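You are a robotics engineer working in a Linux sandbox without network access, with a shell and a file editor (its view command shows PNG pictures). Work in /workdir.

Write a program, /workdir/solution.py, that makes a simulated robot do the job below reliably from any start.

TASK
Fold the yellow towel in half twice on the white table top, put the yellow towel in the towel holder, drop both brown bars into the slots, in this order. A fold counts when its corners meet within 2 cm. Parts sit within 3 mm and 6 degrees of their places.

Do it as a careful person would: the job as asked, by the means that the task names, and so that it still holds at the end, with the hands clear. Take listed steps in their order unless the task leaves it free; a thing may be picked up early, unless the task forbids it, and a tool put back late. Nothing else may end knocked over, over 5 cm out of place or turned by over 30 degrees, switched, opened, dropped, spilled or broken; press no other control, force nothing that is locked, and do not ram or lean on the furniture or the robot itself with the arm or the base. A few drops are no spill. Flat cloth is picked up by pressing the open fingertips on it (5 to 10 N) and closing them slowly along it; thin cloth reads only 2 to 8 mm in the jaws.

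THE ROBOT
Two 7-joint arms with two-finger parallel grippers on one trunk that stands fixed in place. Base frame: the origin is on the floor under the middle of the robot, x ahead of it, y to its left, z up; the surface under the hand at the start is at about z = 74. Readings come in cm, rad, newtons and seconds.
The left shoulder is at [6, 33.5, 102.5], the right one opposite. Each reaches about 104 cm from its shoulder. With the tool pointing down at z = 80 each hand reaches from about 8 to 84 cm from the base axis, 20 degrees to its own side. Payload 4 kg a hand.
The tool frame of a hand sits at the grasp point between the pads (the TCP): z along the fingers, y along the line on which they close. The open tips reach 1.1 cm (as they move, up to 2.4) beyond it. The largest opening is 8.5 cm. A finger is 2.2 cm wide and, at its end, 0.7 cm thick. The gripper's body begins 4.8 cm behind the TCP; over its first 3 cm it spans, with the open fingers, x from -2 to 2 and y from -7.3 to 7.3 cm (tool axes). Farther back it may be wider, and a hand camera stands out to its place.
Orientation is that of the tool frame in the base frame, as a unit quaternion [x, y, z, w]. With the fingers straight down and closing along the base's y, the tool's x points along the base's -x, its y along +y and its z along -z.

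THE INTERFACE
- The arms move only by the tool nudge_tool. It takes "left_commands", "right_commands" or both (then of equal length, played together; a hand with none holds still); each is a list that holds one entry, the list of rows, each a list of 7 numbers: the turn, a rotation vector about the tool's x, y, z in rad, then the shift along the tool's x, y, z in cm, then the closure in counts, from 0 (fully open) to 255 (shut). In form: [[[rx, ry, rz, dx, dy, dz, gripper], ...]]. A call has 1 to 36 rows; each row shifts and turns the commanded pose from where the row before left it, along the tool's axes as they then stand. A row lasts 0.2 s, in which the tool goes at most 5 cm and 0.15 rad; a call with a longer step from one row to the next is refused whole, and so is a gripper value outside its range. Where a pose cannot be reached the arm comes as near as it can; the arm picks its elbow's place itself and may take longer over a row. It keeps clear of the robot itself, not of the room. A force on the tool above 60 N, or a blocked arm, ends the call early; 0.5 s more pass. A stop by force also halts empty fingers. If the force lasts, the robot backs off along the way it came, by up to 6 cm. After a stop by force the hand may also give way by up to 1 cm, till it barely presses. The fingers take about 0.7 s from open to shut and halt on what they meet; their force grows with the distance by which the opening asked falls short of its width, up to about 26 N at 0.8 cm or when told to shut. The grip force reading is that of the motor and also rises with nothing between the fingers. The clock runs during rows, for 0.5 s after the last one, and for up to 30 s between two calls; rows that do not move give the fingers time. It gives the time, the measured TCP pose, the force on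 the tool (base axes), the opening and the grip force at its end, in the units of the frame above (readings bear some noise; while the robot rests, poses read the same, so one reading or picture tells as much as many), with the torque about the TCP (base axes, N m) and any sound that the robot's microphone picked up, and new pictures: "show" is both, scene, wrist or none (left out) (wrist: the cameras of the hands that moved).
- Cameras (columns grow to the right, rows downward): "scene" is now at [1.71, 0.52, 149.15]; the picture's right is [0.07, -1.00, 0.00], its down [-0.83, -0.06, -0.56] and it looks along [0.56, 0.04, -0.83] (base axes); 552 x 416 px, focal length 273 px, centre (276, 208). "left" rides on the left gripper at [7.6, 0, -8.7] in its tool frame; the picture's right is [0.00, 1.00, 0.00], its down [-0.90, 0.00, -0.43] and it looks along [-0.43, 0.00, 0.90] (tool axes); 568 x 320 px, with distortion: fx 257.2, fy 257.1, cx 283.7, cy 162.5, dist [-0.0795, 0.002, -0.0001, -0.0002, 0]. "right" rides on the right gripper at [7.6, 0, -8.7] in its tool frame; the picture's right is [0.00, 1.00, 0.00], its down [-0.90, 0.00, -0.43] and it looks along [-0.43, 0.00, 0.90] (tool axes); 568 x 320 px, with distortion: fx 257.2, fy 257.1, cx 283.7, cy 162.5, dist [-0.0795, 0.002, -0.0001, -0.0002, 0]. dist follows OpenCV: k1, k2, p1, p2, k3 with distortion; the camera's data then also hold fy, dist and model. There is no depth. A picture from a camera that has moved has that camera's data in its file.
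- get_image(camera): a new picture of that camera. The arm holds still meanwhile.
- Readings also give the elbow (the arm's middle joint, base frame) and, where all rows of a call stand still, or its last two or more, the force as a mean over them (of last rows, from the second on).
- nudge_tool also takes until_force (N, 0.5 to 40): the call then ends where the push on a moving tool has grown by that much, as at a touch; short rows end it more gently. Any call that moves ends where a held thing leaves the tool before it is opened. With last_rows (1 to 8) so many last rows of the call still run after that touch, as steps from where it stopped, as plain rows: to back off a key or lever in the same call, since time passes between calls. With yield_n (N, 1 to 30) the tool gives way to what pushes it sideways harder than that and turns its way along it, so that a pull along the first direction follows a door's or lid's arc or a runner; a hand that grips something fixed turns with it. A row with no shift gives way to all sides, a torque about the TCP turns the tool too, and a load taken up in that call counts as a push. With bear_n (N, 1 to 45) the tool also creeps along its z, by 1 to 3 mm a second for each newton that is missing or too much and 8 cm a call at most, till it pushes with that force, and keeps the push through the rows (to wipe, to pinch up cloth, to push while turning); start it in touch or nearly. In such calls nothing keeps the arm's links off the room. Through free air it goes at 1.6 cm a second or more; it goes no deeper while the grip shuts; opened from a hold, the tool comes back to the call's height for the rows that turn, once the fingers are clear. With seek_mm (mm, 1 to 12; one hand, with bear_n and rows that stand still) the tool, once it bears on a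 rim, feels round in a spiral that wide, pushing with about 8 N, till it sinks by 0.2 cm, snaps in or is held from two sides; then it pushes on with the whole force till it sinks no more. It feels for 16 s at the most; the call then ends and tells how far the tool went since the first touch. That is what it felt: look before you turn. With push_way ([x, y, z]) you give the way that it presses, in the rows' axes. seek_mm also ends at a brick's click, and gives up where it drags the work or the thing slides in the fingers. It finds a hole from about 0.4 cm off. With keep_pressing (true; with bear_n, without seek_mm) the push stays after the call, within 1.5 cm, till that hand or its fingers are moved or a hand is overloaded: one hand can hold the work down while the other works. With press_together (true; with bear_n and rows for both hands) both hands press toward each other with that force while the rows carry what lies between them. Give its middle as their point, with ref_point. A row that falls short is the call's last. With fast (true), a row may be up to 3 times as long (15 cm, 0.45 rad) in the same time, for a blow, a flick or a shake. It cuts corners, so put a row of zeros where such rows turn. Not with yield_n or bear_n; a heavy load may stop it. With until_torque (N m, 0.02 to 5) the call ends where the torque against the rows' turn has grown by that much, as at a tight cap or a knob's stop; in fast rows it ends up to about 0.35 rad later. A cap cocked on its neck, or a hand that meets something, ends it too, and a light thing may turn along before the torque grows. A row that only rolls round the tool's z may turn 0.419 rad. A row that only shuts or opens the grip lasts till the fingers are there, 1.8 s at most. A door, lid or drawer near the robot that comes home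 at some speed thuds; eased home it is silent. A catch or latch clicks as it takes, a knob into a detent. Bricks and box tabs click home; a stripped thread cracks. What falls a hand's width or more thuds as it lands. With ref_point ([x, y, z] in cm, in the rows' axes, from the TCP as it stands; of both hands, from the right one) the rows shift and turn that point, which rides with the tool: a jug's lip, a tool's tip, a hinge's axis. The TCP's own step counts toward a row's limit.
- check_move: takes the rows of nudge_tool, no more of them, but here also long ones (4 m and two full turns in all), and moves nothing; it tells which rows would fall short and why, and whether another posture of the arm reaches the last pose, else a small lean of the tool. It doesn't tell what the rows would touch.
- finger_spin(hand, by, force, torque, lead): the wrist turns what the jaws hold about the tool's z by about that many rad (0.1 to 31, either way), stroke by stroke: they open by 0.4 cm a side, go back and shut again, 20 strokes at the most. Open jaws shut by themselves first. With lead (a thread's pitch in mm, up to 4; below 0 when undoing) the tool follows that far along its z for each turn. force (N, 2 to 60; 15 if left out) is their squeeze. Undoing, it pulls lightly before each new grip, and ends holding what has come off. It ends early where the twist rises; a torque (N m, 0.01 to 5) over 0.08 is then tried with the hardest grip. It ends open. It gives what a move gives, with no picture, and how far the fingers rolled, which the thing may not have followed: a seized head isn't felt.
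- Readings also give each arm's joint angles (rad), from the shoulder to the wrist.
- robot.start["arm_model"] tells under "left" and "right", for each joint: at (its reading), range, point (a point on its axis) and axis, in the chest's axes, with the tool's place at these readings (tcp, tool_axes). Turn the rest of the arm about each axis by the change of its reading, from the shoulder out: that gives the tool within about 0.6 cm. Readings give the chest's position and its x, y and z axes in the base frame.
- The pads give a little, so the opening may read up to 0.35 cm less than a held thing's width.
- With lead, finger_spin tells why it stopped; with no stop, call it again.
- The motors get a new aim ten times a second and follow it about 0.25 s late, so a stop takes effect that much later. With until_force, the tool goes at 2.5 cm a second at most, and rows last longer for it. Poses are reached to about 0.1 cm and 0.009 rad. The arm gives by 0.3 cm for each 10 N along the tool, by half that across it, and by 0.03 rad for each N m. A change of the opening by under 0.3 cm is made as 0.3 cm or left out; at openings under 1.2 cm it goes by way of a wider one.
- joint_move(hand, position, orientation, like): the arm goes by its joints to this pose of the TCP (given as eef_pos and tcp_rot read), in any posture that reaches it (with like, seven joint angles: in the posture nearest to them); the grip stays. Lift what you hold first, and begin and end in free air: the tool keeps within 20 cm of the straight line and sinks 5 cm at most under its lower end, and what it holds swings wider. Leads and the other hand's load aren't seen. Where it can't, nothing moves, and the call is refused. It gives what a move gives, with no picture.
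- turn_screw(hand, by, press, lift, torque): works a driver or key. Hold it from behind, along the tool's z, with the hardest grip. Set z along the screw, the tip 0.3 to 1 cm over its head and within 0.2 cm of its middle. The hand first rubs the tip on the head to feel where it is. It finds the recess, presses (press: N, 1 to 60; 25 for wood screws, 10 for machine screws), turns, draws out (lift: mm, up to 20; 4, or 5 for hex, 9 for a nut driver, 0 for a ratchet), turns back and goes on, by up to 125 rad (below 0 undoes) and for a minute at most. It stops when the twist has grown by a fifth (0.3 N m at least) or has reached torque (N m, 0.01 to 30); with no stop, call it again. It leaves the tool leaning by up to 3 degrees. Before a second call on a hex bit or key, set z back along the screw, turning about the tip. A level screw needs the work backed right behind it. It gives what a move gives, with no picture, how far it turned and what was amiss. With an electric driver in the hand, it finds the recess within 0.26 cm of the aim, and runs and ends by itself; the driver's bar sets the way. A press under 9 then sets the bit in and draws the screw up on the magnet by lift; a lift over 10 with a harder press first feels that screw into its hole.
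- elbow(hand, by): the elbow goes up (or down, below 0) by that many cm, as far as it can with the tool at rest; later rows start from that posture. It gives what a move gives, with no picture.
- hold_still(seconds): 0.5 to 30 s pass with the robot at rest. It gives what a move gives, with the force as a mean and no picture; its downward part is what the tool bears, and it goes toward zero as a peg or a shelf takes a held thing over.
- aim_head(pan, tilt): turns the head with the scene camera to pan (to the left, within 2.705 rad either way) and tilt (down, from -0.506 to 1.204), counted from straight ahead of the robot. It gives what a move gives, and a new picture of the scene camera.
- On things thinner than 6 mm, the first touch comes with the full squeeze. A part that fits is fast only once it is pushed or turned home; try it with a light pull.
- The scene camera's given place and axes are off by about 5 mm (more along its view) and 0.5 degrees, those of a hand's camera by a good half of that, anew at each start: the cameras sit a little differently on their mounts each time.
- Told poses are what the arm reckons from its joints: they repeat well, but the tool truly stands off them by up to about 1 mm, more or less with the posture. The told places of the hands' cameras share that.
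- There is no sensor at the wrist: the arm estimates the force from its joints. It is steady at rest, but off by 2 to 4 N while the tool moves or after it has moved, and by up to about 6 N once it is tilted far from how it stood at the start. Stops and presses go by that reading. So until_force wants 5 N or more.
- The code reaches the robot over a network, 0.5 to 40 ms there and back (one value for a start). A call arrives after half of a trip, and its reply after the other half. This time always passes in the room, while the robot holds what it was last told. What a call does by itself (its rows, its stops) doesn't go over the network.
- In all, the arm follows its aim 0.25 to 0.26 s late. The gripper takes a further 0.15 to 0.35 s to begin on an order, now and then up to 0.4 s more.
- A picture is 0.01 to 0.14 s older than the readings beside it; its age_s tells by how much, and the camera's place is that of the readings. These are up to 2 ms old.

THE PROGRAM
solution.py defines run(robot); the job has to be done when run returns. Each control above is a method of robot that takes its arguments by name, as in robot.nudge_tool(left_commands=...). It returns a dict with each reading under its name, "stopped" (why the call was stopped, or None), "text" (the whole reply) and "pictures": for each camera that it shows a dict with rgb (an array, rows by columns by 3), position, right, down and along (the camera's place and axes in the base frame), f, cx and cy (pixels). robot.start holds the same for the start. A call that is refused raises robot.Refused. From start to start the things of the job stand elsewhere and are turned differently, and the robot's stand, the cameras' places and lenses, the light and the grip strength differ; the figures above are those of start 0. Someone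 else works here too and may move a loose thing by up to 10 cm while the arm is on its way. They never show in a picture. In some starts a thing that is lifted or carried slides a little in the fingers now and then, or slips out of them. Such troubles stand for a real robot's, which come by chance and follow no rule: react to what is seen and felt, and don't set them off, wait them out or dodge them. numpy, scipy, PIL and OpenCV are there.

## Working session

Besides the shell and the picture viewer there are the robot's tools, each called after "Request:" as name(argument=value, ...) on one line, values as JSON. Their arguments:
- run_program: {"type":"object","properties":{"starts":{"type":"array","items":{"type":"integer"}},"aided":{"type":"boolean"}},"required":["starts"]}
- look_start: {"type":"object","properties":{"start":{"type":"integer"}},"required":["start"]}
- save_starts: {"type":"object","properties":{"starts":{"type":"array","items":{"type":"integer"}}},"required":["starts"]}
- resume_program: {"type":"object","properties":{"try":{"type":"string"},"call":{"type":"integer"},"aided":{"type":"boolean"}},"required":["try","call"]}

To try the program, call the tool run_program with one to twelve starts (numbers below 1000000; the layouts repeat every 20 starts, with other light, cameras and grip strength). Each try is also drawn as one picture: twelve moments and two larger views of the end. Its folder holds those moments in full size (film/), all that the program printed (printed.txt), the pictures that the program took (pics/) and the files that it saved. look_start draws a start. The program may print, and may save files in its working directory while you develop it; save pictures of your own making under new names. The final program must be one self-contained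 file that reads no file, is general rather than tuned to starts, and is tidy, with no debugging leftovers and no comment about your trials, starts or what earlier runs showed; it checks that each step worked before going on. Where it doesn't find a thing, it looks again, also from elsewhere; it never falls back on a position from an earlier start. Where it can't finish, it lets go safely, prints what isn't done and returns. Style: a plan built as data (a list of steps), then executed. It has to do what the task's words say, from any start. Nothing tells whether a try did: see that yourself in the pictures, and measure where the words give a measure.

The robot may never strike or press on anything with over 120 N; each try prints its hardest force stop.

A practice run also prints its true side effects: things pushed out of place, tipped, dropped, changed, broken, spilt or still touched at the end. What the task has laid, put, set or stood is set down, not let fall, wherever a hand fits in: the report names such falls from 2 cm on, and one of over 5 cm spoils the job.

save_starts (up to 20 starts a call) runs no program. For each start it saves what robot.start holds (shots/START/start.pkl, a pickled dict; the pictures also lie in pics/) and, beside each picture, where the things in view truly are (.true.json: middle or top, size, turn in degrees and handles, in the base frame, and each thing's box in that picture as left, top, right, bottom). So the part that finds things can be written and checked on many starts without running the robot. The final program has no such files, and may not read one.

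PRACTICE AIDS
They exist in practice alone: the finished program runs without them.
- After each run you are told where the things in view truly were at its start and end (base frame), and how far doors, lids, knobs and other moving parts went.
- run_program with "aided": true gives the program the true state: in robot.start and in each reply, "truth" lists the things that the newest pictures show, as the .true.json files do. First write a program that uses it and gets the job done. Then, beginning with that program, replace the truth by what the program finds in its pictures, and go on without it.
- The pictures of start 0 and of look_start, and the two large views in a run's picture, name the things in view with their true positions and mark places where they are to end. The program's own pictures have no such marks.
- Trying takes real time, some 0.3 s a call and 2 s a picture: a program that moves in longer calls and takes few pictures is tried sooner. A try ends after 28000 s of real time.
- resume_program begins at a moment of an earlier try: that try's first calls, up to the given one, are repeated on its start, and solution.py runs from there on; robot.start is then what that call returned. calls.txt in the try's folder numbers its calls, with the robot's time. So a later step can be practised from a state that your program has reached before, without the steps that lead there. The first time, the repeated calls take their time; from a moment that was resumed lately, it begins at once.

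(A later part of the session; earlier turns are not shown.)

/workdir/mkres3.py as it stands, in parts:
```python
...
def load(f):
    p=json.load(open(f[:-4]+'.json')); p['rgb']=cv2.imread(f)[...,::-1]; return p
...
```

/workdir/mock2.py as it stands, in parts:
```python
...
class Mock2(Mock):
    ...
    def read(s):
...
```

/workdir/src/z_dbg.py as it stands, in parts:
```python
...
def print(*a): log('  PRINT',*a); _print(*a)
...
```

Request:
run_program(starts=[210,211,212,213,214,215,216,217,218,219])

```text
start 210: the program ran to its end; ended at 629 s after 391 calls; force stops 0; side effects: none; picture: runs/109_start210/film.png
truly, at the start (base frame, cm): yellow towel middle [49.3, -10.2, 74.1], its own corners [[62.6, 11.5, 74.1], [33.4, 9.6, 74.1], [36.0, -31.7, 74.1], [65.3, -30.1, 74.1]], 100% lying open; white table top top [63.5, -31.5, 74.0], turned 90.0 degrees; towel holder top [49.0, 25.5, 74.8], turned 90.0 degrees; holder bar middle [46.4, -37.8, 75.0], turned -172.0 degrees; holder bar middle [46.1, -45.5, 75.0], turned -175.0 degrees; towel holder middle [49.0, 25.5, 77.0], turned -90.0 degrees; teal mailer left inner wall middle [43.5, -53.8, 74.1], turned to 0.0 degrees (shut 90.0, open 0.0); teal mailer left wall top middle [43.5, -56.7, 74.1], turned to 0.0 degrees (shut 90.0, open 0.0); teal mailer left outer wall middle [43.5, -59.7, 74.1], turned to -0.0 degrees (shut 90.0, open 0.0); teal mailer left back ear middle [51.4, -60.4, 74.1], turned to 0.0 degrees (shut 90.0, open 0.0); teal mailer left front ear middle [35.6, -60.4, 74.1], turned to -0.0 degrees (shut 90.0, open 0.0); teal mailer left lid wing middle [59.6, -61.6, 74.1], turned to 0.0 degrees (shut 90.0, open 0.0); teal mailer middle [43.5, -71.0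, 74.1], turned -90.0 degrees
truly, at the end (base frame, cm): yellow towel middle [48.9, 25.4, 75.7], its own corners [[38.4, 30.9, 75.4], [38.9, 31.1, 74.9], [39.3, 31.4, 75.0], [38.9, 31.4, 75.2]], 19% lying open; white table top top [63.5, -31.5, 74.0], turned 90.0 degrees; towel holder top [48.9, 25.6, 74.8], turned 90.0 degrees; holder bar middle [54.8, 25.7, 79.0], turned -90.0 degrees; holder bar middle [42.9, 25.7, 79.0], turned 90.0 degrees; teal mailer left front ear middle [35.6, -60.4, 74.1], turned to -0.0 degrees (shut 90.0, open 0.0); teal mailer left wall top middle [43.5, -56.7, 74.1], turned to 0.0 degrees (shut 90.0, open 0.0); teal mailer left outer wall middle [43.5, -59.7, 74.1], turned to -0.0 degrees (shut 90.0, open 0.0); teal mailer left inner wall middle [43.5, -53.8, 74.1], turned to 0.0 degrees (shut 90.0, open 0.0); teal mailer front wall middle [35.5, -71.0, 74.1], turned to 0.0 degrees (shut 90.0, open 0.0); teal mailer middle [43.5, -71.0, 74.1], turned -90.0 degrees; teal mailer left back ear middle [51.4, -60.4, 74.1], turned to 0.0 degrees (shut 90.0, open 0.0); teal mailer back wall middle [51.6, -71.0, 74.1], turned to -0.0 degrees (shut 90.0, open 0.0); teal mailer right front ear middle [35.6, -81.6, 74.1], turned to -0.0 degrees (shut 90.0, open 0.0); teal mailer left lid wing middle [59.6, -61.6, 74.1], turned to 0.0 degrees (shut 90.0, open 0.0); teal mailer right outer wall middle [43.5, -82.2, 74.1], turned to -0.0 degrees (shut 90.0, open 0.0)
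truly, parts that move: teal mailer left inner wall turns from 90 (shut) to 0 (open) degrees: 0 at the start, 0 to 0 on the way, 0 at the end; teal mailer left wall top turns from 90 (shut) to 0 (open) degrees: 0 at the start, 0 to 0 on the way, 0 at the end; teal mailer left outer wall turns from 90 (shut) to 0 (open) degrees: -0 at the start, -0 to -0 on the way, -0 at the end; teal mailer left back ear turns from 90 (shut) to 0 (open) degrees: 0 at the start, 0 to 0 on the way, 0 at the end; teal mailer left front ear turns from 90 (shut) to 0 (open) degrees: -0 at the start, -0 to -0 on the way, -0 at the end; teal mailer left lid wing turns from 90 (shut) to 0 (open) degrees: 0 at the start, 0 to 0 on the way, 0 at the end; teal mailer front wall turns from 90 (shut) to 0 (open) degrees: 0 at the start, 0 to 0 on the way, 0 at the end; teal mailer back wall turns from 90 (shut) to 0 (open) degrees: -0 at the start, -0 to -0 on the way, -0 at the end
set one bar into its slots: stopped in row 7 (right hand): the held thing left the tool; the commanded pose is now the measured one
set one bar into its slots: stopped in row 3 (right hand): the held thing left the tool; the commanded pose is now the measured one
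set one bar into its slots: stopped in row 8 (right hand): the held thing left the tool; the commanded pose is now the measured one
set one bar into its slots: the bar is not in the fingers
set one bar into its slots: stopped in row 11 (left hand): the held thing left the tool; the commanded pose is now the measured one
Done.

start 211: the program ran to its end; ended at 428 s after 250 calls; force stops 0; side effects: none; picture: runs/109_start211/film.png
truly, at the start (base frame, cm): yellow towel middle [55.0, -1.5, 74.1], its own corners [[69.6, 19.3, 74.1], [40.4, 19.3, 74.1], [40.4, -22.1, 74.1], [69.7, -22.4, 74.1]], 99% lying open; white table top top [68.5, -21.5, 74.0], turned 90.0 degrees; towel holder top [54.0, 35.5, 74.8], turned 90.0 degrees; holder bar middle [62.4, -27.2, 75.0], turned -172.0 degrees; holder bar middle [55.7, -37.3, 75.0], turned -10.0 degrees; towel holder middle [54.0, 35.5, 77.0], turned -90.0 degrees; teal mailer left inner wall middle [48.5, -43.8, 74.1], turned to 0.0 degrees (shut 90.0, open 0.0); teal mailer left wall top middle [48.5, -46.7, 74.1], turned to 0.0 degrees (shut 90.0, open 0.0); teal mailer left outer wall middle [48.5, -49.7, 74.1], turned to -0.0 degrees (shut 90.0, open 0.0); teal mailer left back ear middle [56.4, -50.4, 74.1], turned to 0.0 degrees (shut 90.0, open 0.0); teal mailer left front ear middle [40.6, -50.4, 74.1], turned to -0.0 degrees (shut 90.0, open 0.0)
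truly, at the end (base frame, cm): yellow towel middle [53.9, 34.5, 75.3], its own corners [[44.0, 41.4, 75.8], [43.9, 41.2, 74.9], [44.1, 41.1, 75.1], [44.0, 41.2, 75.2]], 25% lying open; white table top top [68.5, -21.5, 74.0], turned 90.0 degrees; towel holder top [53.9, 35.6, 74.8], turned 90.0 degrees; holder bar middle [59.9, 35.5, 79.0], turned -90.0 degrees; holder bar middle [47.9, 35.7, 79.0], turned -90.0 degrees; teal mailer front wall middle [40.5, -61.0, 74.1], turned to 0.0 degrees (shut 90.0, open 0.0); teal mailer left front ear middle [40.6, -50.4, 74.1], turned to -0.0 degrees (shut 90.0, open 0.0); teal mailer middle [48.5, -61.0, 74.1], turned -90.0 degrees; teal mailer right front ear middle [40.6, -71.6, 74.1], turned to -0.0 degrees (shut 90.0, open 0.0); teal mailer left outer wall middle [48.5, -49.7, 74.1], turned to -0.0 degrees (shut 90.0, open 0.0); teal mailer left wall top middle [48.5, -46.7, 74.1], turned to 0.0 degrees (shut 90.0, open 0.0); teal mailer left inner wall middle [48.5, -43.8, 74.1], turned to 0.0 degrees (shut 90.0, open 0.0); teal mailer right outer wall middle [48.5, -72.2, 74.1], turned to -0.0 degrees (shut 90.0, open 0.0); teal mailer back wall middle [56.6, -61.0, 74.1], turned to -0.0 degrees (shut 90.0, open 0.0); teal mailer right wall top middle [48.5, -75.2, 74.1], turned to 0.0 degrees (shut 90.0, open 0.0); teal mailer left back ear middle [56.4, -50.4, 74.1], turned to 0.0 degrees (shut 90.0, open 0.0)
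truly, parts that move: teal mailer left inner wall turns from 90 (shut) to 0 (open) degrees: 0 at the start, 0 to 0 on the way, 0 at the end; teal mailer left wall top turns from 90 (shut) to 0 (open) degrees: 0 at the start, 0 to 0 on the way, 0 at the end; teal mailer left outer wall turns from 90 (shut) to 0 (open) degrees: -0 at the start, -0 to -0 on the way, -0 at the end; teal mailer left back ear turns from 90 (shut) to 0 (open) degrees: 0 at the start, 0 to 0 on the way, 0 at the end; teal mailer left front ear turns from 90 (shut) to 0 (open) degrees: -0 at the start, -0 to -0 on the way, -0 at the end; teal mailer front wall turns from 90 (shut) to 0 (open) degrees: 0 at the start, 0 to 0 on the way, 0 at the end; teal mailer right front ear turns from 90 (shut) to 0 (open) degrees: -0 at the start, -0 to -0 on the way, -0 at the end; teal mailer right outer wall turns from 90 (shut) to 0 (open) degrees: -0 at the start, -0 to -0 on the way, -0 at the end
set the other bar into its slots: stopped in row 4 (right hand): the held thing left the tool; the commanded pose is now the measured one
Done.

start 212: the program ran to its end; ended at 365 s after 206 calls; force stops 0; side effects: none; picture: runs/109_start212/film.png
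truly, at the start (base frame, cm): yellow towel middle [55.0, 3.5, 74.1], its own corners [[69.6, 24.3, 74.1], [40.4, 24.3, 74.1], [40.4, -17.1, 74.1], [69.7, -17.4, 74.1]], 99% lying open; white table top top [68.5, -16.5, 74.0], turned 90.0 degrees; towel holder top [54.0, 40.5, 74.8], turned 90.0 degrees; holder bar middle [62.2, -23.7, 75.0], turned 174.0 degrees; holder bar middle [50.9, -30.8, 75.0], turned 169.0 degrees; towel holder middle [54.0, 40.5, 77.0], turned -90.0 degrees; teal mailer left inner wall middle [48.5, -38.8, 74.1], turned to 0.0 degrees (shut 90.0, open 0.0); teal mailer left wall top middle [48.5, -41.7, 74.1], turned to 0.0 degrees (shut 90.0, open 0.0)
truly, at the end (base frame, cm): yellow towel middle [53.8, 40.0, 75.6], its own corners [[43.8, 46.4, 75.5], [43.9, 46.1, 74.9], [44.2, 46.2, 75.0], [43.9, 46.3, 75.2]], 22% lying open; white table top top [68.5, -16.5, 74.0], turned 90.0 degrees; towel holder top [54.0, 40.5, 74.8], turned 90.0 degrees; holder bar middle [59.9, 40.5, 79.0], turned 90.0 degrees; holder bar middle [47.9, 40.5, 79.0], turned 90.0 degrees; teal mailer front wall middle [40.5, -56.0, 74.1], turned to 0.0 degrees (shut 90.0, open 0.0); teal mailer right front ear middle [40.6, -66.6, 74.1], turned to -0.0 degrees (shut 90.0, open 0.0); teal mailer middle [48.5, -56.0, 74.1], turned -90.0 degrees; teal mailer left front ear middle [40.6, -45.4, 74.1], turned to -0.0 degrees (shut 90.0, open 0.0); teal mailer right outer wall middle [48.5, -67.2, 74.1], turned to -0.0 degrees (shut 90.0, open 0.0); teal mailer right wall top middle [48.5, -70.2, 74.1], turned to 0.0 degrees (shut 90.0, open 0.0); teal mailer left outer wall middle [48.5, -44.7, 74.1], turned to -0.0 degrees (shut 90.0, open 0.0); teal mailer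 right inner wall middle [48.5, -73.1, 74.1], turned to 0.0 degrees (shut 90.0, open 0.0); teal mailer left wall top middle [48.5, -41.7, 74.1], turned to 0.0 degrees (shut 90.0, open 0.0); teal mailer back wall middle [56.6, -56.0, 74.1], turned to -0.0 degrees (shut 90.0, open 0.0); teal mailer right back ear middle [56.4, -66.6, 74.1], turned to 0.0 degrees (shut 90.0, open 0.0)
truly, parts that move: teal mailer left inner wall turns from 90 (shut) to 0 (open) degrees: 0 at the start, 0 to 0 on the way, 0 at the end; teal mailer left wall top turns from 90 (shut) to 0 (open) degrees: 0 at the start, 0 to 0 on the way, 0 at the end; teal mailer front wall turns from 90 (shut) to 0 (open) degrees: 0 at the start, 0 to 0 on the way, 0 at the end; teal mailer right front ear turns from 90 (shut) to 0 (open) degrees: -0 at the start, -0 to -0 on the way, -0 at the end; teal mailer left front ear turns from 90 (shut) to 0 (open) degrees: -0 at the start, -0 to -0 on the way, -0 at the end; teal mailer right outer wall turns from 90 (shut) to 0 (open) degrees: -0 at the start, -0 to -0 on the way, -0 at the end; teal mailer right wall top turns from 90 (shut) to 0 (open) degrees: 0 at the start, 0 to 0 on the way, 0 at the end; teal mailer left outer wall turns from 90 (shut) to 0 (open) degrees: -0 at the start, -0 to -0 on the way, -0 at the end
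Done.

start 213: the program ran to its end; ended at 405 s after 211 calls; force stops 0; side effects: none; picture: runs/109_start213/film.png
truly, at the start (base frame, cm): yellow towel middle [55.1, -5.0, 74.1], its own corners [[71.3, 14.7, 74.1], [42.1, 16.8, 74.1], [39.0, -24.5, 74.1], [68.2, -26.9, 74.1]], 100% lying open; white table top top [63.5, -26.5, 74.0], turned 90.0 degrees; towel holder top [49.0, 30.5, 74.8], turned 90.0 degrees; holder bar middle [43.9, -32.1, 75.0], turned 178.0 degrees; holder bar middle [52.3, -42.3, 75.0], turned 153.0 degrees; towel holder middle [49.0, 30.5, 77.0], turned -90.0 degrees; teal mailer left inner wall middle [43.5, -48.8, 74.1], turned to 0.0 degrees (shut 90.0, open 0.0); teal mailer left wall top middle [43.5, -51.7, 74.1], turned to 0.0 degrees (shut 90.0, open 0.0); teal mailer left outer wall middle [43.5, -54.7, 74.1], turned to -0.0 degrees (shut 90.0, open 0.0); teal mailer left back ear middle [51.4, -55.4, 74.1], turned to 0.0 degrees (shut 90.0, open 0.0); teal mailer left front ear middle [35.6, -55.4, 74.1], turned to -0.0 degrees (shut 90.0, open 0.0); teal mailer left lid wing middle [59.6, -56.6, 74.1], turned to 0.0 degrees (shut 90.0, open 0.0)
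truly, at the end (base frame, cm): yellow towel middle [49.2, 29.9, 75.7], its own corners [[39.0, 35.9, 75.4], [38.9, 35.5, 74.9], [39.1, 35.5, 75.1], [39.1, 35.7, 75.2]], 21% lying open; white table top top [63.5, -26.5, 74.0], turned 90.0 degrees; towel holder top [48.9, 30.4, 74.8], turned 90.0 degrees; holder bar middle [54.9, 30.3, 79.0], turned 90.0 degrees; holder bar middle [42.8, 30.5, 79.0], turned 90.0 degrees; teal mailer left front ear middle [35.6, -55.4, 74.1], turned to -0.0 degrees (shut 90.0, open 0.0); teal mailer front wall middle [35.5, -66.0, 74.1], turned to 0.0 degrees (shut 90.0, open 0.0); teal mailer left outer wall middle [43.5, -54.7, 74.1], turned to -0.0 degrees (shut 90.0, open 0.0); teal mailer left wall top middle [43.5, -51.7, 74.1], turned to 0.0 degrees (shut 90.0, open 0.0); teal mailer middle [43.5, -66.0, 74.1], turned -90.0 degrees; teal mailer left inner wall middle [43.5, -48.8, 74.1], turned to 0.0 degrees (shut 90.0, open 0.0); teal mailer left back ear middle [51.4, -55.4, 74.1], turned to 0.0 degrees (shut 90.0, open 0.0); teal mailer back wall middle [51.6, -66.0, 74.1], turned to -0.0 degrees (shut 90.0, open 0.0); teal mailer right front ear middle [35.6, -76.6, 74.1], turned to -0.0 degrees (shut 90.0, open 0.0); teal mailer right outer wall middle [43.5, -77.2, 74.1], turned to -0.0 degrees (shut 90.0, open 0.0); teal mailer right wall top middle [43.5, -80.2, 74.1], turned to 0.0 degrees (shut 90.0, open 0.0)
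truly, parts that move: teal mailer left inner wall turns from 90 (shut) to 0 (open) degrees: 0 at the start, 0 to 0 on the way, 0 at the end; teal mailer left wall top turns from 90 (shut) to 0 (open) degrees: 0 at the start, 0 to 0 on the way, 0 at the end; teal mailer left outer wall turns from 90 (shut) to 0 (open) degrees: -0 at the start, -0 to -0 on the way, -0 at the end; teal mailer left back ear turns from 90 (shut) to 0 (open) degrees: 0 at the start, 0 to 0 on the way, 0 at the end; teal mailer left front ear turns from 90 (shut) to 0 (open) degrees: -0 at the start, -0 to -0 on the way, -0 at the end; teal mailer left lid wing turns from 90 (shut) to 0 (open) degrees: 0 at the start, 0 to 0 on the way, 0 at the end; teal mailer front wall turns from 90 (shut) to 0 (open) degrees: 0 at the start, 0 to 0 on the way, 0 at the end; teal mailer back wall turns from 90 (shut) to 0 (open) degrees: -0 at the start, -0 to -0 on the way, -0 at the end
Done.

start 214: the program ran to its end; ended at 714 s after 583 calls; force stops 0; side effects: none; picture: runs/109_start214/film.png
truly, at the start (base frame, cm): yellow towel middle [55.0, -1.2, 74.1], its own corners [[72.2, 17.6, 74.1], [43.1, 21.3, 74.1], [37.9, -19.8, 74.1], [66.9, -23.7, 74.1]], 100% lying open; white table top top [63.5, -21.5, 74.0], turned 90.0 degrees; towel holder top [49.0, 35.5, 74.8], turned 90.0 degrees; holder bar middle [47.3, -28.1, 75.0], turned -175.0 degrees; holder bar middle [59.0, -37.7, 75.0], turned 164.0 degrees; towel holder middle [49.0, 35.5, 77.0], turned -90.0 degrees; teal mailer left inner wall middle [43.5, -43.8, 74.1], turned to 0.0 degrees (shut 90.0, open 0.0); teal mailer left wall top middle [43.5, -46.7, 74.1], turned to 0.0 degrees (shut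 90.0, open 0.0); teal mailer left back ear middle [51.4, -50.4, 74.1], turned to 0.0 degrees (shut 90.0, open 0.0); teal mailer left outer wall middle [43.5, -49.7, 74.1], turned to -0.0 degrees (shut 90.0, open 0.0)
truly, at the end (base frame, cm): yellow towel middle [49.2, 34.8, 75.7], its own corners [[38.9, 41.1, 75.4], [39.2, 40.9, 74.9], [39.6, 40.9, 75.1], [39.3, 41.0, 75.2]], 22% lying open; white table top top [63.5, -21.5, 74.0], turned 90.0 degrees; towel holder top [49.0, 35.5, 74.8], turned 90.0 degrees; holder bar middle [54.9, 35.5, 79.0], turned 90.0 degrees; holder bar middle [42.9, 35.5, 79.0], turned 90.0 degrees; teal mailer front wall middle [35.5, -61.0, 74.1], turned to 0.0 degrees (shut 90.0, open 0.0); teal mailer left front ear middle [35.6, -50.4, 74.1], turned to -0.0 degrees (shut 90.0, open 0.0); teal mailer middle [43.5, -61.0, 74.1], turned -90.0 degrees; teal mailer left outer wall middle [43.5, -49.7, 74.1], turned to -0.0 degrees (shut 90.0, open 0.0); teal mailer left wall top middle [43.5, -46.7, 74.1], turned to 0.0 degrees (shut 90.0, open 0.0); teal mailer right front ear middle [35.6, -71.6, 74.1], turned to -0.0 degrees (shut 90.0, open 0.0); teal mailer back wall middle [51.6, -61.0, 74.1], turned to -0.0 degrees (shut 90.0, open 0.0); teal mailer left inner wall middle [43.5, -43.8, 74.1], turned to 0.0 degrees (shut 90.0, open 0.0); teal mailer right outer wall middle [43.5, -72.2, 74.1], turned to -0.0 degrees (shut 90.0, open 0.0); teal mailer left back ear middle [51.4, -50.4, 74.1], turned to 0.0 degrees (shut 90.0, open 0.0); teal mailer right wall top middle [43.5, -75.2, 74.1], turned to 0.0 degrees (shut 90.0, open 0.0)
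truly, parts that move: teal mailer left inner wall turns from 90 (shut) to 0 (open) degrees: 0 at the start, 0 to 0 on the way, 0 at the end; teal mailer left wall top turns from 90 (shut) to 0 (open) degrees: 0 at the start, 0 to 0 on the way, 0 at the end; teal mailer left back ear turns from 90 (shut) to 0 (open) degrees: 0 at the start, 0 to 0 on the way, 0 at the end; teal mailer left outer wall turns from 90 (shut) to 0 (open) degrees: -0 at the start, -0 to -0 on the way, -0 at the end; teal mailer front wall turns from 90 (shut) to 0 (open) degrees: 0 at the start, 0 to 0 on the way, 0 at the end; teal mailer left front ear turns from 90 (shut) to 0 (open) degrees: -0 at the start, -0 to -0 on the way, -0 at the end; teal mailer right front ear turns from 90 (shut) to 0 (open) degrees: -0 at the start, -0 to -0 on the way, -0 at the end; teal mailer back wall turns from 90 (shut) to 0 (open) degrees: -0 at the start, -0 to -0 on the way, -0 at the end
set the other bar into its slots: no loose bar was found
set the other bar into its slots: no loose bar was found
set the other bar into its slots: no loose bar was found
Done.

start 215: the program ran to its end; ended at 389 s after 212 calls; force stops 0; side effects: none; picture: runs/109_start215/film.png
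truly, at the start (base frame, cm): yellow towel middle [53.8, 6.5, 74.1], its own corners [[68.4, 27.3, 74.1], [39.2, 27.3, 74.1], [39.2, -14.1, 74.1], [68.5, -14.4, 74.1]], 100% lying open; white table top top [63.5, -16.5, 74.0], turned 90.0 degrees; towel holder top [49.0, 40.5, 74.8], turned 90.0 degrees; holder bar middle [49.8, -19.5, 75.0], turned -179.0 degrees; holder bar middle [53.5, -28.3, 75.0], turned 12.0 degrees; towel holder middle [49.0, 40.5, 77.0], turned -90.0 degrees; teal mailer left inner wall middle [43.5, -38.8, 74.1], turned to 0.0 degrees (shut 90.0, open 0.0); teal mailer left wall top middle [43.5, -41.8, 74.1], turned to 0.0 degrees (shut 90.0, open 0.0)
truly, at the end (base frame, cm): yellow towel middle [49.0, 39.6, 75.5], its own corners [[38.7, 45.9, 75.3], [38.9, 45.8, 74.9], [38.9, 45.8, 75.1], [39.1, 46.0, 75.2]], 24% lying open; white table top top [63.5, -16.5, 74.0], turned 90.0 degrees; towel holder top [48.9, 40.5, 74.8], turned 90.0 degrees; holder bar middle [54.9, 40.5, 79.0], turned 90.0 degrees; holder bar middle [42.8, 40.4, 79.0], turned 90.0 degrees; teal mailer front wall middle [35.5, -56.0, 74.1], turned to 0.0 degrees (shut 90.0, open 0.0); teal mailer middle [43.5, -56.0, 74.1], turned -90.0 degrees; teal mailer right front ear middle [35.6, -66.6, 74.1], turned to -0.0 degrees (shut 90.0, open 0.0); teal mailer right outer wall middle [43.5, -67.3, 74.1], turned to -0.0 degrees (shut 90.0, open 0.0); teal mailer left front ear middle [35.6, -45.4, 74.1], turned to -0.0 degrees (shut 90.0, open 0.0); teal mailer right wall top middle [43.5, -70.2, 74.1], turned to 0.0 degrees (shut 90.0, open 0.0); teal mailer left outer wall middle [43.5, -44.7, 74.1], turned to -0.0 degrees (shut 90.0, open 0.0); teal mailer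 back wall middle [51.6, -56.0, 74.1], turned to -0.0 degrees (shut 90.0, open 0.0); teal mailer right inner wall middle [43.5, -73.2, 74.1], turned to 0.0 degrees (shut 90.0, open 0.0); teal mailer right back ear middle [51.4, -66.6, 74.1], turned to 0.0 degrees (shut 90.0, open 0.0); teal mailer left wall top middle [43.5, -41.8, 74.1], turned to 0.0 degrees (shut 90.0, open 0.0)
truly, parts that move: teal mailer left inner wall turns from 90 (shut) to 0 (open) degrees: 0 at the start, 0 to 0 on the way, 0 at the end; teal mailer left wall top turns from 90 (shut) to 0 (open) degrees: 0 at the start, 0 to 0 on the way, 0 at the end; teal mailer front wall turns from 90 (shut) to 0 (open) degrees: 0 at the start, 0 to 0 on the way, 0 at the end; teal mailer right front ear turns from 90 (shut) to 0 (open) degrees: -0 at the start, -0 to -0 on the way, -0 at the end; teal mailer right outer wall turns from 90 (shut) to 0 (open) degrees: -0 at the start, -0 to -0 on the way, -0 at the end; teal mailer left front ear turns from 90 (shut) to 0 (open) degrees: -0 at the start, -0 to -0 on the way, -0 at the end; teal mailer right wall top turns from 90 (shut) to 0 (open) degrees: 0 at the start, 0 to 0 on the way, 0 at the end; teal mailer left outer wall turns from 90 (shut) to 0 (open) degrees: -0 at the start, -0 to -0 on the way, -0 at the end
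Done.

start 216: the program ran to its end; ended at 534 s after 338 calls; force stops 0; side effects: none; picture: runs/109_start216/film.png
truly, at the start (base frame, cm): yellow towel middle [43.5, 0.1, 74.1], its own corners [[58.2, 20.9, 74.1], [28.9, 20.9, 74.1], [28.8, -20.4, 74.1], [58.1, -20.8, 74.1]], 99% lying open; white table top top [58.5, -21.5, 74.0], turned 90.0 degrees; towel holder top [44.0, 35.5, 74.8], turned 90.0 degrees; holder bar middle [53.2, -25.1, 75.0], turned 180.0 degrees; holder bar middle [56.6, -37.9, 75.0], turned 20.0 degrees; towel holder middle [44.0, 35.5, 77.0], turned -90.0 degrees; teal mailer left inner wall middle [38.5, -43.8, 74.1], turned to 0.0 degrees (shut 90.0, open 0.0)
truly, at the end (base frame, cm): yellow towel middle [44.0, 35.0, 75.7], its own corners [[33.9, 41.4, 75.7], [34.0, 41.3, 74.9], [34.3, 41.1, 75.1], [34.1, 41.2, 75.3]], 21% lying open; white table top top [58.5, -21.5, 74.0], turned 90.0 degrees; towel holder top [44.0, 35.5, 74.8], turned 90.0 degrees; holder bar middle [50.0, 35.6, 79.0], turned 90.0 degrees; holder bar middle [38.0, 35.5, 79.0], turned 90.0 degrees; teal mailer middle [38.5, -61.0, 74.1], turned -90.0 degrees; teal mailer front wall middle [30.5, -61.0, 74.1], turned to 0.0 degrees (shut 90.0, open 0.0); teal mailer left outer wall middle [38.5, -49.7, 74.1], turned to -0.0 degrees (shut 90.0, open 0.0); teal mailer left front ear middle [30.6, -50.4, 74.1], turned to -0.0 degrees (shut 90.0, open 0.0); teal mailer back wall middle [46.6, -61.0, 74.1], turned to -0.0 degrees (shut 90.0, open 0.0); teal mailer left wall top middle [38.5, -46.7, 74.1], turned to 0.0 degrees (shut 90.0, open 0.0); teal mailer left back ear middle [46.4, -50.4, 74.1], turned to 0.0 degrees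 (shut 90.0, open 0.0); teal mailer left inner wall middle [38.5, -43.8, 74.1], turned to 0.0 degrees (shut 90.0, open 0.0); teal mailer right outer wall middle [38.5, -72.2, 74.1], turned to -0.0 degrees (shut 90.0, open 0.0); teal mailer right front ear middle [30.6, -71.6, 74.1], turned to -0.0 degrees (shut 90.0, open 0.0); teal mailer right back ear middle [46.4, -71.6, 74.1], turned to 0.0 degrees (shut 90.0, open 0.0)
truly, parts that move: teal mailer left inner wall turns from 90 (shut) to 0 (open) degrees: 0 at the start, 0 to 0 on the way, 0 at the end; teal mailer front wall turns from 90 (shut) to 0 (open) degrees: 0 at the start, 0 to 0 on the way, 0 at the end; teal mailer left outer wall turns from 90 (shut) to 0 (open) degrees: -0 at the start, -0 to -0 on the way, -0 at the end; teal mailer left front ear turns from 90 (shut) to 0 (open) degrees: -0 at the start, -0 to -0 on the way, -0 at the end; teal mailer back wall turns from 90 (shut) to 0 (open) degrees: -0 at the start, -0 to -0 on the way, -0 at the end; teal mailer left wall top turns from 90 (shut) to 0 (open) degrees: 0 at the start, 0 to 0 on the way, 0 at the end; teal mailer left back ear turns from 90 (shut) to 0 (open) degrees: 0 at the start, 0 to 0 on the way, 0 at the end; teal mailer right outer wall turns from 90 (shut) to 0 (open) degrees: -0 at the start, -0 to -0 on the way, -0 at the end
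set one bar into its slots: the fingers met something
set the other bar into its slots: stopped in row 10 (right hand): the held thing left the tool; the commanded pose is now the measured one
set the other bar into its slots: stopped in row 3 (right hand): the held thing left the tool; the commanded pose is now the measured one
set the other bar into its slots: stopped in row 3 (right hand): the held thing left the tool; the commanded pose is now the measured one
set the other bar into its slots: stopped in row 6 (left hand): the held thing left the tool; the commanded pose is now the measured one
Done.

start 217: the program ran to its end; ended at 408 s after 237 calls; force stops 0; side effects: none; picture: runs/109_start217/film.png
truly, at the start (base frame, cm): yellow towel middle [51.5, -1.2, 74.1], its own corners [[61.2, 22.4, 74.1], [32.8, 15.8, 74.1], [41.8, -24.5, 74.1], [70.4, -18.3, 74.1]], 100% lying open; white table top top [58.5, -21.5, 74.0], turned 90.0 degrees; towel holder top [44.0, 35.5, 74.8], turned 90.0 degrees; holder bar middle [52.3, -28.2, 75.0], turned 177.0 degrees; holder bar middle [44.3, -38.1, 75.0], turned 167.0 degrees; towel holder middle [44.0, 35.5, 77.0], turned -90.0 degrees; teal mailer left inner wall middle [38.5, -43.8, 74.1], turned to 0.0 degrees (shut 90.0, open 0.0); teal mailer left wall top middle [38.5, -46.7, 74.1], turned to 0.0 degrees (shut 90.0, open 0.0); teal mailer left back ear middle [46.4, -50.4, 74.1], turned to 0.0 degrees (shut 90.0, open 0.0); teal mailer left outer wall middle [38.5, -49.7, 74.1], turned to -0.0 degrees (shut 90.0, open 0.0); teal mailer left lid wing middle [54.6, -51.6, 74.1], turned to 0.0 degrees (shut 90.0, open 0.0); teal mailer left front ear middle [30.6, -50.4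, 74.1], turned to -0.0 degrees (shut 90.0, open 0.0); teal mailer back wall middle [46.6, -61.0, 74.1], turned to -0.0 degrees (shut 90.0, open 0.0); teal mailer lid middle [54.5, -61.0, 74.1], turned to -0.0 degrees (shut 90.0, open 0.0); teal mailer middle [38.5, -61.0, 74.1], turned -90.0 degrees
truly, at the end (base frame, cm): yellow towel middle [43.9, 34.2, 75.3], its own corners [[33.9, 41.1, 75.8], [34.0, 40.8, 74.9], [34.3, 40.9, 75.0], [34.1, 41.0, 75.3]], 25% lying open; white table top top [58.5, -21.5, 74.0], turned 90.0 degrees; towel holder top [43.9, 35.5, 74.8], turned 90.0 degrees; holder bar middle [49.8, 35.4, 79.0], turned 90.0 degrees; holder bar middle [37.8, 35.5, 79.0], turned 90.0 degrees; teal mailer middle [38.5, -61.0, 74.1], turned -90.0 degrees; teal mailer front wall middle [30.5, -61.0, 74.1], turned to 0.0 degrees (shut 90.0, open 0.0); teal mailer left outer wall middle [38.5, -49.7, 74.1], turned to -0.0 degrees (shut 90.0, open 0.0); teal mailer left front ear middle [30.6, -50.4, 74.1], turned to -0.0 degrees (shut 90.0, open 0.0); teal mailer back wall middle [46.6, -61.0, 74.1], turned to -0.0 degrees (shut 90.0, open 0.0); teal mailer left wall top middle [38.5, -46.7, 74.1], turned to 0.0 degrees (shut 90.0, open 0.0); teal mailer left back ear middle [46.4, -50.4, 74.1], turned to 0.0 degrees (shut 90.0, open 0.0); teal mailer right outer wall middle [38.5, -72.2, 74.1], turned to -0.0 degrees (shut 90.0, open 0.0); teal mailer left inner wall middle [38.5, -43.8, 74.1], turned to 0.0 degrees (shut 90.0, open 0.0); teal mailer right front ear middle [30.6, -71.6, 74.1], turned to -0.0 degrees (shut 90.0, open 0.0); teal mailer right back ear middle [46.4, -71.6, 74.1], turned to 0.0 degrees (shut 90.0, open 0.0)
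truly, parts that move: teal mailer left inner wall turns from 90 (shut) to 0 (open) degrees: 0 at the start, 0 to 0 on the way, 0 at the end; teal mailer left wall top turns from 90 (shut) to 0 (open) degrees: 0 at the start, 0 to 0 on the way, 0 at the end; teal mailer left back ear turns from 90 (shut) to 0 (open) degrees: 0 at the start, 0 to 0 on the way, 0 at the end; teal mailer left outer wall turns from 90 (shut) to 0 (open) degrees: -0 at the start, -0 to -0 on the way, -0 at the end; teal mailer left lid wing turns from 90 (shut) to 0 (open) degrees: 0 at the start, 0 to 0 on the way, 0 at the end; teal mailer left front ear turns from 90 (shut) to 0 (open) degrees: -0 at the start, -0 to -0 on the way, -0 at the end; teal mailer back wall turns from 90 (shut) to 0 (open) degrees: -0 at the start, -0 to -0 on the way, -0 at the end; teal mailer lid turns from 90 (shut) to 0 (open) degrees: -0 at the start, -0 to -0 on the way, -0 at the end
set one bar into its slots: the bar is not in the fingers
Done.

start 218: the program ran to its end; ended at 407 s after 235 calls; force stops 0; side effects: none; picture: runs/109_start218/film.png
truly, at the start (base frame, cm): yellow towel middle [38.2, 4.9, 74.1], its own corners [[54.9, 24.1, 74.1], [25.8, 27.1, 74.1], [21.5, -14.0, 74.1], [50.6, -17.4, 74.1]], 100% lying open; white table top top [53.5, -16.5, 74.0], turned 90.0 degrees; towel holder top [39.0, 40.5, 74.8], turned 90.0 degrees; holder bar middle [48.7, -23.0, 75.0], turned 176.0 degrees; holder bar middle [47.7, -30.1, 75.0], turned -177.0 degrees; towel holder middle [39.0, 40.5, 77.0], turned -90.0 degrees
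truly, at the end (base frame, cm): yellow towel middle [39.0, 39.5, 75.3], its own corners [[28.8, 45.9, 75.7], [28.6, 45.7, 74.9], [28.8, 45.7, 75.1], [29.5, 46.3, 75.3]], 25% lying open; white table top top [53.5, -16.5, 74.0], turned 90.0 degrees; towel holder top [39.0, 40.5, 74.8], turned 90.0 degrees; holder bar middle [45.0, 40.6, 79.0], turned 90.0 degrees; holder bar middle [33.0, 40.5, 79.0], turned 90.0 degrees; teal mailer middle [33.5, -56.0, 74.1], turned -90.0 degrees; teal mailer back wall middle [41.6, -56.0, 74.1], turned to -0.0 degrees (shut 90.0, open 0.0); teal mailer right outer wall middle [33.5, -67.3, 74.1], turned to -0.0 degrees (shut 90.0, open 0.0); teal mailer right back ear middle [41.4, -66.6, 74.1], turned to 0.0 degrees (shut 90.0, open 0.0); teal mailer front wall middle [25.5, -56.0, 74.1], turned to 0.0 degrees (shut 90.0, open 0.0); teal mailer right wall top middle [33.5, -70.2, 74.1], turned to 0.0 degrees (shut 90.0, open 0.0); teal mailer left outer wall middle [33.5, -44.7, 74.1], turned to -0.0 degrees (shut 90.0, open 0.0); teal mailer right front ear middle [25.6, -66.6, 74.1], turned to -0.0 degrees (shut 90.0, open 0.0); teal mailer lid middle [49.4, -56.0, 74.1], turned to -0.0 degrees (shut 90.0, open 0.0); teal mailer left back ear middle [41.4, -45.4, 74.1], turned to 0.0 degrees (shut 90.0, open 0.0); teal mailer right inner wall middle [33.5, -73.2, 74.1], turned to 0.0 degrees (shut 90.0, open 0.0)
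truly, parts that move: teal mailer back wall turns from 90 (shut) to 0 (open) degrees: -0 at the start, -0 to -0 on the way, -0 at the end; teal mailer right outer wall turns from 90 (shut) to 0 (open) degrees: -0 at the start, -0 to -0 on the way, -0 at the end; teal mailer right back ear turns from 90 (shut) to 0 (open) degrees: 0 at the start, 0 to 0 on the way, 0 at the end; teal mailer front wall turns from 90 (shut) to 0 (open) degrees: 0 at the start, 0 to 0 on the way, 0 at the end; teal mailer right front ear turns from 90 (shut) to 0 (open) degrees: -0 at the start, -0 to -0 on the way, -0 at the end; teal mailer left outer wall turns from 90 (shut) to 0 (open) degrees: -0 at the start, -0 to -0 on the way, -0 at the end; teal mailer lid turns from 90 (shut) to 0 (open) degrees: -0 at the start, -0 to -0 on the way, -0 at the end; teal mailer left back ear turns from 90 (shut) to 0 (open) degrees: 0 at the start, 0 to 0 on the way, 0 at the end
set the other bar into its slots: stopped in row 8 (right hand): the held thing left the tool; the commanded pose is now the measured one
Done.

start 219: the program ran to its end; ended at 373 s after 224 calls; force stops 0; side effects: none; picture: runs/109_start219/film.png
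truly, at the start (base frame, cm): yellow towel middle [51.5, -7.7, 74.1], its own corners [[64.4, 14.3, 74.1], [35.2, 11.8, 74.1], [38.6, -29.4, 74.1], [67.8, -27.3, 74.1]], 100% lying open; white table top top [68.5, -26.5, 74.0], turned 90.0 degrees; towel holder top [54.0, 30.5, 74.8], turned 90.0 degrees; holder bar middle [63.5, -36.1, 75.0], turned 171.0 degrees; holder bar middle [63.6, -43.4, 75.0], turned -178.0 degrees; teal mailer left inner wall middle [48.5, -48.8, 74.1], turned to 0.0 degrees (shut 90.0, open 0.0); towel holder middle [54.0, 30.5, 77.0], turned -90.0 degrees; teal mailer left wall top middle [48.5, -51.7, 74.1], turned to 0.0 degrees (shut 90.0, open 0.0); teal mailer left outer wall middle [48.5, -54.7, 74.1], turned to -0.0 degrees (shut 90.0, open 0.0); teal mailer left front ear middle [40.6, -55.4, 74.1], turned to -0.0 degrees (shut 90.0, open 0.0); teal mailer left back ear middle [56.4, -55.4, 74.1], turned to 0.0 degrees (shut 90.0, open 0.0); teal mailer left lid wing middle [64.6, -56.6, 74.1], turned to 0.0 degrees (shut 90.0, open 0.0)
truly, at the end (base frame, cm): yellow towel middle [54.0, 30.0, 75.7], its own corners [[43.9, 36.2, 75.4], [44.0, 36.1, 74.9], [44.3, 35.9, 75.1], [44.0, 36.1, 75.2]], 21% lying open; white table top top [68.5, -26.5, 74.0], turned 90.0 degrees; towel holder top [54.0, 30.5, 74.8], turned 90.0 degrees; holder bar middle [60.0, 30.5, 79.0], turned 90.0 degrees; holder bar middle [48.0, 30.5, 79.0], turned 90.0 degrees; teal mailer left front ear middle [40.6, -55.4, 74.1], turned to -0.0 degrees (shut 90.0, open 0.0); teal mailer front wall middle [40.5, -66.0, 74.1], turned to 0.0 degrees (shut 90.0, open 0.0); teal mailer left outer wall middle [48.5, -54.7, 74.1], turned to -0.0 degrees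 (shut 90.0, open 0.0); teal mailer left wall top middle [48.5, -51.7, 74.1], turned to 0.0 degrees (shut 90.0, open 0.0); teal mailer middle [48.5, -66.0, 74.1], turned -90.0 degrees; teal mailer left inner wall middle [48.5, -48.8, 74.1], turned to 0.0 degrees (shut 90.0, open 0.0); teal mailer right front ear middle [40.6, -76.6, 74.1], turned to -0.0 degrees (shut 90.0, open 0.0); teal mailer left back ear middle [56.4, -55.4, 74.1], turned to 0.0 degrees (shut 90.0, open 0.0); teal mailer back wall middle [56.6, -66.0, 74.1], turned to -0.0 degrees (shut 90.0, open 0.0); teal mailer right outer wall middle [48.5, -77.2, 74.1], turned to -0.0 degrees (shut 90.0, open 0.0); teal mailer right wall top middle [48.5, -80.2, 74.1], turned to 0.0 degrees (shut 90.0, open 0.0)
truly, parts that move: teal mailer left inner wall turns from 90 (shut) to 0 (open) degrees: 0 at the start, 0 to 0 on the way, 0 at the end; teal mailer left wall top turns from 90 (shut) to 0 (open) degrees: 0 at the start, 0 to 0 on the way, 0 at the end; teal mailer left outer wall turns from 90 (shut) to 0 (open) degrees: -0 at the start, -0 to -0 on the way, -0 at the end; teal mailer left front ear turns from 90 (shut) to 0 (open) degrees: -0 at the start, -0 to -0 on the way, -0 at the end; teal mailer left back ear turns from 90 (shut) to 0 (open) degrees: 0 at the start, 0 to 0 on the way, 0 at the end; teal mailer left lid wing turns from 90 (shut) to 0 (open) degrees: 0 at the start, 0 to 0 on the way, 0 at the end; teal mailer front wall turns from 90 (shut) to 0 (open) degrees: 0 at the start, 0 to 0 on the way, 0 at the end; teal mailer right front ear turns from 90 (shut) to 0 (open) degrees: -0 at the start, -0 to -0 on the way, -0 at the end
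Done.
```

View /workdir/runs/109_start214/film.png

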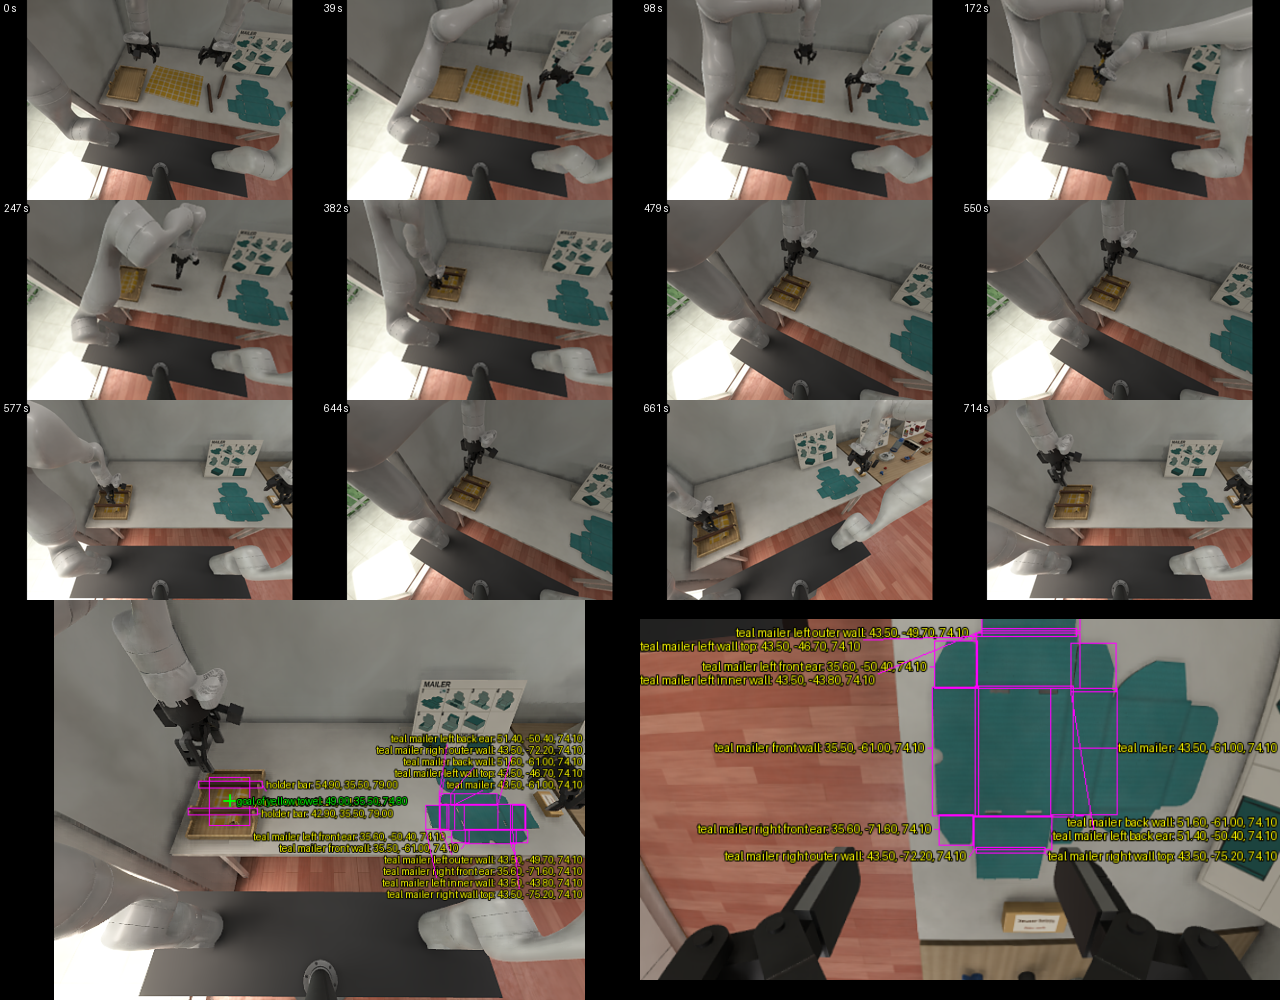

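```bash
cd /workdir; sed -n '150,260p' runs/109_start214/calls.txt | cut -c1-70 | awk '{printf "%s | ", $0} NR%3==0{print ""}' | cut -c1-200; ls runs/109_start214/pics/*.png | sed 's/.*\///; s/.png//' | tr '\n' ' '
```

```text
150 294.1 s get_image | 151 295.0 s nudge_tool | 152 296.0 s hold_still | 
153 296.0 s get_image | 154 297.9 s nudge_tool | 155 298.6 s nudge_tool | 
156 300.5 s nudge_tool | 157 302.6 s nudge_tool | 158 303.7 s nudge_tool | 
159 308.7 s nudge_tool | 160 309.4 s nudge_tool | 161 311.5 s nudge_tool | 
162 313.6 s nudge_tool | 163 316.1 s nudge_tool | 164 321.9 s joint_move | 
165 323.4 s nudge_tool | 166 326.6 s joint_move | 167 327.7 s nudge_tool | 
168 328.7 s hold_still | 169 328.8 s get_image | 170 329.7 s nudge_tool | 
171 330.7 s hold_still | 172 330.7 s get_image | 173 332.6 s nudge_tool | 
174 333.3 s nudge_tool | 175 335.2 s nudge_tool | 176 337.1 s nudge_tool | 
177 338.8 s nudge_tool | 178 342.6 s nudge_tool | 179 343.3 s nudge_tool | 
180 344.3 s hold_still | 181 344.3 s get_image | 182 346.2 s nudge_tool | 
183 347.2 s hold_still | 184 347.2 s get_image | 185 349.2 s nudge_tool | 
186 349.9 s nudge_tool | 187 352.8 s nudge_tool | 188 354.5 s nudge_tool | 
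189 356.6 s nudge_tool | 190 358.0 s joint_move | 191 359.5 s nudge_tool | 
192 360.5 s hold_still | 193 360.5 s get_image | 194 362.0 s joint_move | 
195 362.9 s nudge_tool | 196 363.9 s hold_still | 197 363.9 s get_image | 
198 364.8 s nudge_tool | 199 365.8 s hold_still | 200 365.8 s get_image | 
201 367.8 s joint_move | 202 368.7 s nudge_tool | 203 369.7 s hold_still | 
204 369.7 s get_image | 205 370.6 s nudge_tool | 206 371.6 s hold_still | 
207 371.6 s get_image | 208 372.8 s joint_move | 209 373.7 s joint_move | 
210 374.6 s nudge_tool | 211 375.6 s hold_still | 212 375.6 s get_image | 
213 376.6 s nudge_tool | 214 377.6 s hold_still | 215 377.6 s get_image | 
216 379.5 s nudge_tool | 217 380.2 s nudge_tool | 218 381.9 s nudge_tool | 
219 383.8 s nudge_tool | 220 384.9 s nudge_tool | 221 389.0 s nudge_tool | 
222 390.1 s nudge_tool | 223 392.2 s nudge_tool | 224 394.1 s nudge_tool | 
225 396.0 s nudge_tool | 226 396.7 s joint_move | 227 398.1 s joint_move | 
228 399.4 s nudge_tool | 229 400.5 s nudge_tool | 230 401.5 s hold_still | 
231 401.5 s get_image | 232 402.4 s nudge_tool | 233 403.4 s hold_still | 
234 403.4 s get_image | 235 404.8 s nudge_tool | 236 405.8 s hold_still | 
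237 405.8 s get_image | 238 406.8 s nudge_tool | 239 407.8 s hold_still | 
240 407.8 s get_image | 241 409.7 s nudge_tool | 242 410.4 s nudge_tool | 
243 412.3 s nudge_tool | 244 414.4 s nudge_tool | 245 416.1 s nudge_tool | 
246 420.2 s nudge_tool | 247 420.9 s nudge_tool | 248 421.9 s hold_still | 
249 421.9 s get_image | 250 424.1 s nudge_tool | 251 425.1 s hold_still | 
252 425.1 s get_image | 253 427.0 s nudge_tool | 254 427.7 s nudge_tool | 
255 430.6 s nudge_tool | 256 432.3 s nudge_tool | 257 434.4 s nudge_tool | 
258 435.8 s joint_move | 259 437.6 s nudge_tool | 260 438.6 s hold_still | 
000_left 000_right 000_scene 004_scene 008_left 011_left 015_left 019_left 022_left 024_scene 030_left 033_left 054_left 058_left 062_left 081_left 085_left 089_left 101_left 111_left 113_scene 118_right 121_right 140_left 143_left 153_left 163_left 167_left 170_left 172_scene 177_right 180_right 198_left 201_left 211_left 214_left 223_left 228_left 231_left 235_left 238_left 243_left 246_left 263_left 267_left 270_left 273_left 282_left 286_left 295_left 299_left 302_left 307_left 310_left 315_left 318_left 321_left 324_left 326_scene 331_left 334_left 337_left 340_left 343_scene 345_scene 350_left 353_left 356_left 359_left 360_scene 362_scene 367_left 370_left 373_left 376_left 377_scene 379_scene 384_left 387_left 390_left 393_left 399_left 403_left 406_left 408_scene 413_left 416_left 419_left 422_left 425_scene 427_scene 432_left 435_left 438_left 441_left 442_scene 444_scene 449_left 452_left 455_left 458_left 459_scene 461_scene 466_left 469_left 472_left 475_left 478_left 481_left 484_left 487_left 493_left 497_left 501_left 505_left 508_left 513_left 516_left 519_left 522_left 524_scene 529_left 532_left 535_left 538_left 541_scene 543_scene 548_left 551_left 554_left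 557_left 558_scene 560_scene 565_left 568_left 571_left 574_left 575_scene 577_scene 582_left 585_left 588_left 591_left 597_left 601_left 604_left 608_left 611_left 614_left 618_left 
```

```bash
cd /workdir && cat mkres3.py | head -30; cat > t38.py <<'E'
import sys,json,glob,numpy as np
from PIL import Image
exec(open('final.py').read().split('# ---------------------------------------------------------------- the plan')[0])
def pic(d,n):
    j=json.load(open(f'{d}/pics/{n}.json')); j['rgb']=np.array(Image.open(f'{d}/pics/{n}.png').convert('RGB')); return j
if __name__=='__main__':
    d='runs/109_start214'; print(json.load(open(d+'/pics/008_left.json')))
E
python3 t38.py
```

```text
# mkres3.py run_start:call ... (unaided runs) -> header; job knowledge recomputed from the run's pictures
import sys,pickle,json,glob,numpy as np,cv2
import final as F
def load(f):
    p=json.load(open(f[:-4]+'.json')); p['rgb']=cv2.imread(f)[...,::-1]; return p
def knowledge(d):
    fs=sorted(glob.glob(d+'/pics/*.png')); left=[f for f in fs if 'left' in f and '000_' not in f]
    g=F.spot_holder(F.View(load([f for f in fs if 'scene' in f][1])),(50,25),25) or F.spot_holder(F.View(load(left[0])),(50,30),25)
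    g=F.measure_holder(F.View(load(left[0])),g)
    return F.fit_holder([F.View(load(f)) for f in left[1:5]],g,calibrate=True)
if __name__=='__main__':
    S=pickle.load(open('shots/0/start.pkl','rb')); T={}
    for a in sys.argv[1:]:
        name,n=a.split(':'); r,s=name.split('_'); d=f'runs/{r}_start{s}'; pl,m=knowledge(d)
        t=float(open(d+'/calls.txt').read().split('\n')[int(n)-1].split()[1])
        T[a]=(t,m.round(5).tolist(),pl.middle[:2].round(2).tolist(),round(float(np.degrees(pl.angle)),2))
    print('ARM=%r\nCHEST=%r\nSTATES=%r'%(S['arm_model'],S['chest position'],T))
    print('''def resumed(robot):
    global SPY
    robot.start.setdefault('arm_model',ARM); robot.start.setdefault('chest position',CHEST)
    SPY=Spy(robot); job=Job(SPY)
    name=min(STATES,key=lambda k:abs(STATES[k][0]-robot.start['t'])); _,m,h,a=STATES[name]
    job.rig.mounts['left']=np.array(m); job.holder=Place(at(h,TABLE),np.radians(a))
    job.towel=job.bench=at(job.holder.middle+[np.clip(50-h[0],-1.5,7),-30.5,0],TABLE); log(name); return job,name
''')
{'position': [47.45, 19.87, 101.81], 'right': [-1.0, -0.0012, 0.0012], 'down': [-0.0006, 0.9039, 0.4278], 'along': [-0.0015, 0.4278, -0.9039], 'f': 257.2, 'cx': 283.7, 'cy': 162.5, 'fy': 257.1, 'dist': [-0.0795, 0.002, -0.0001, -0.0002, 0], 'model': 'radial', 'age_s': 0.03}
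```

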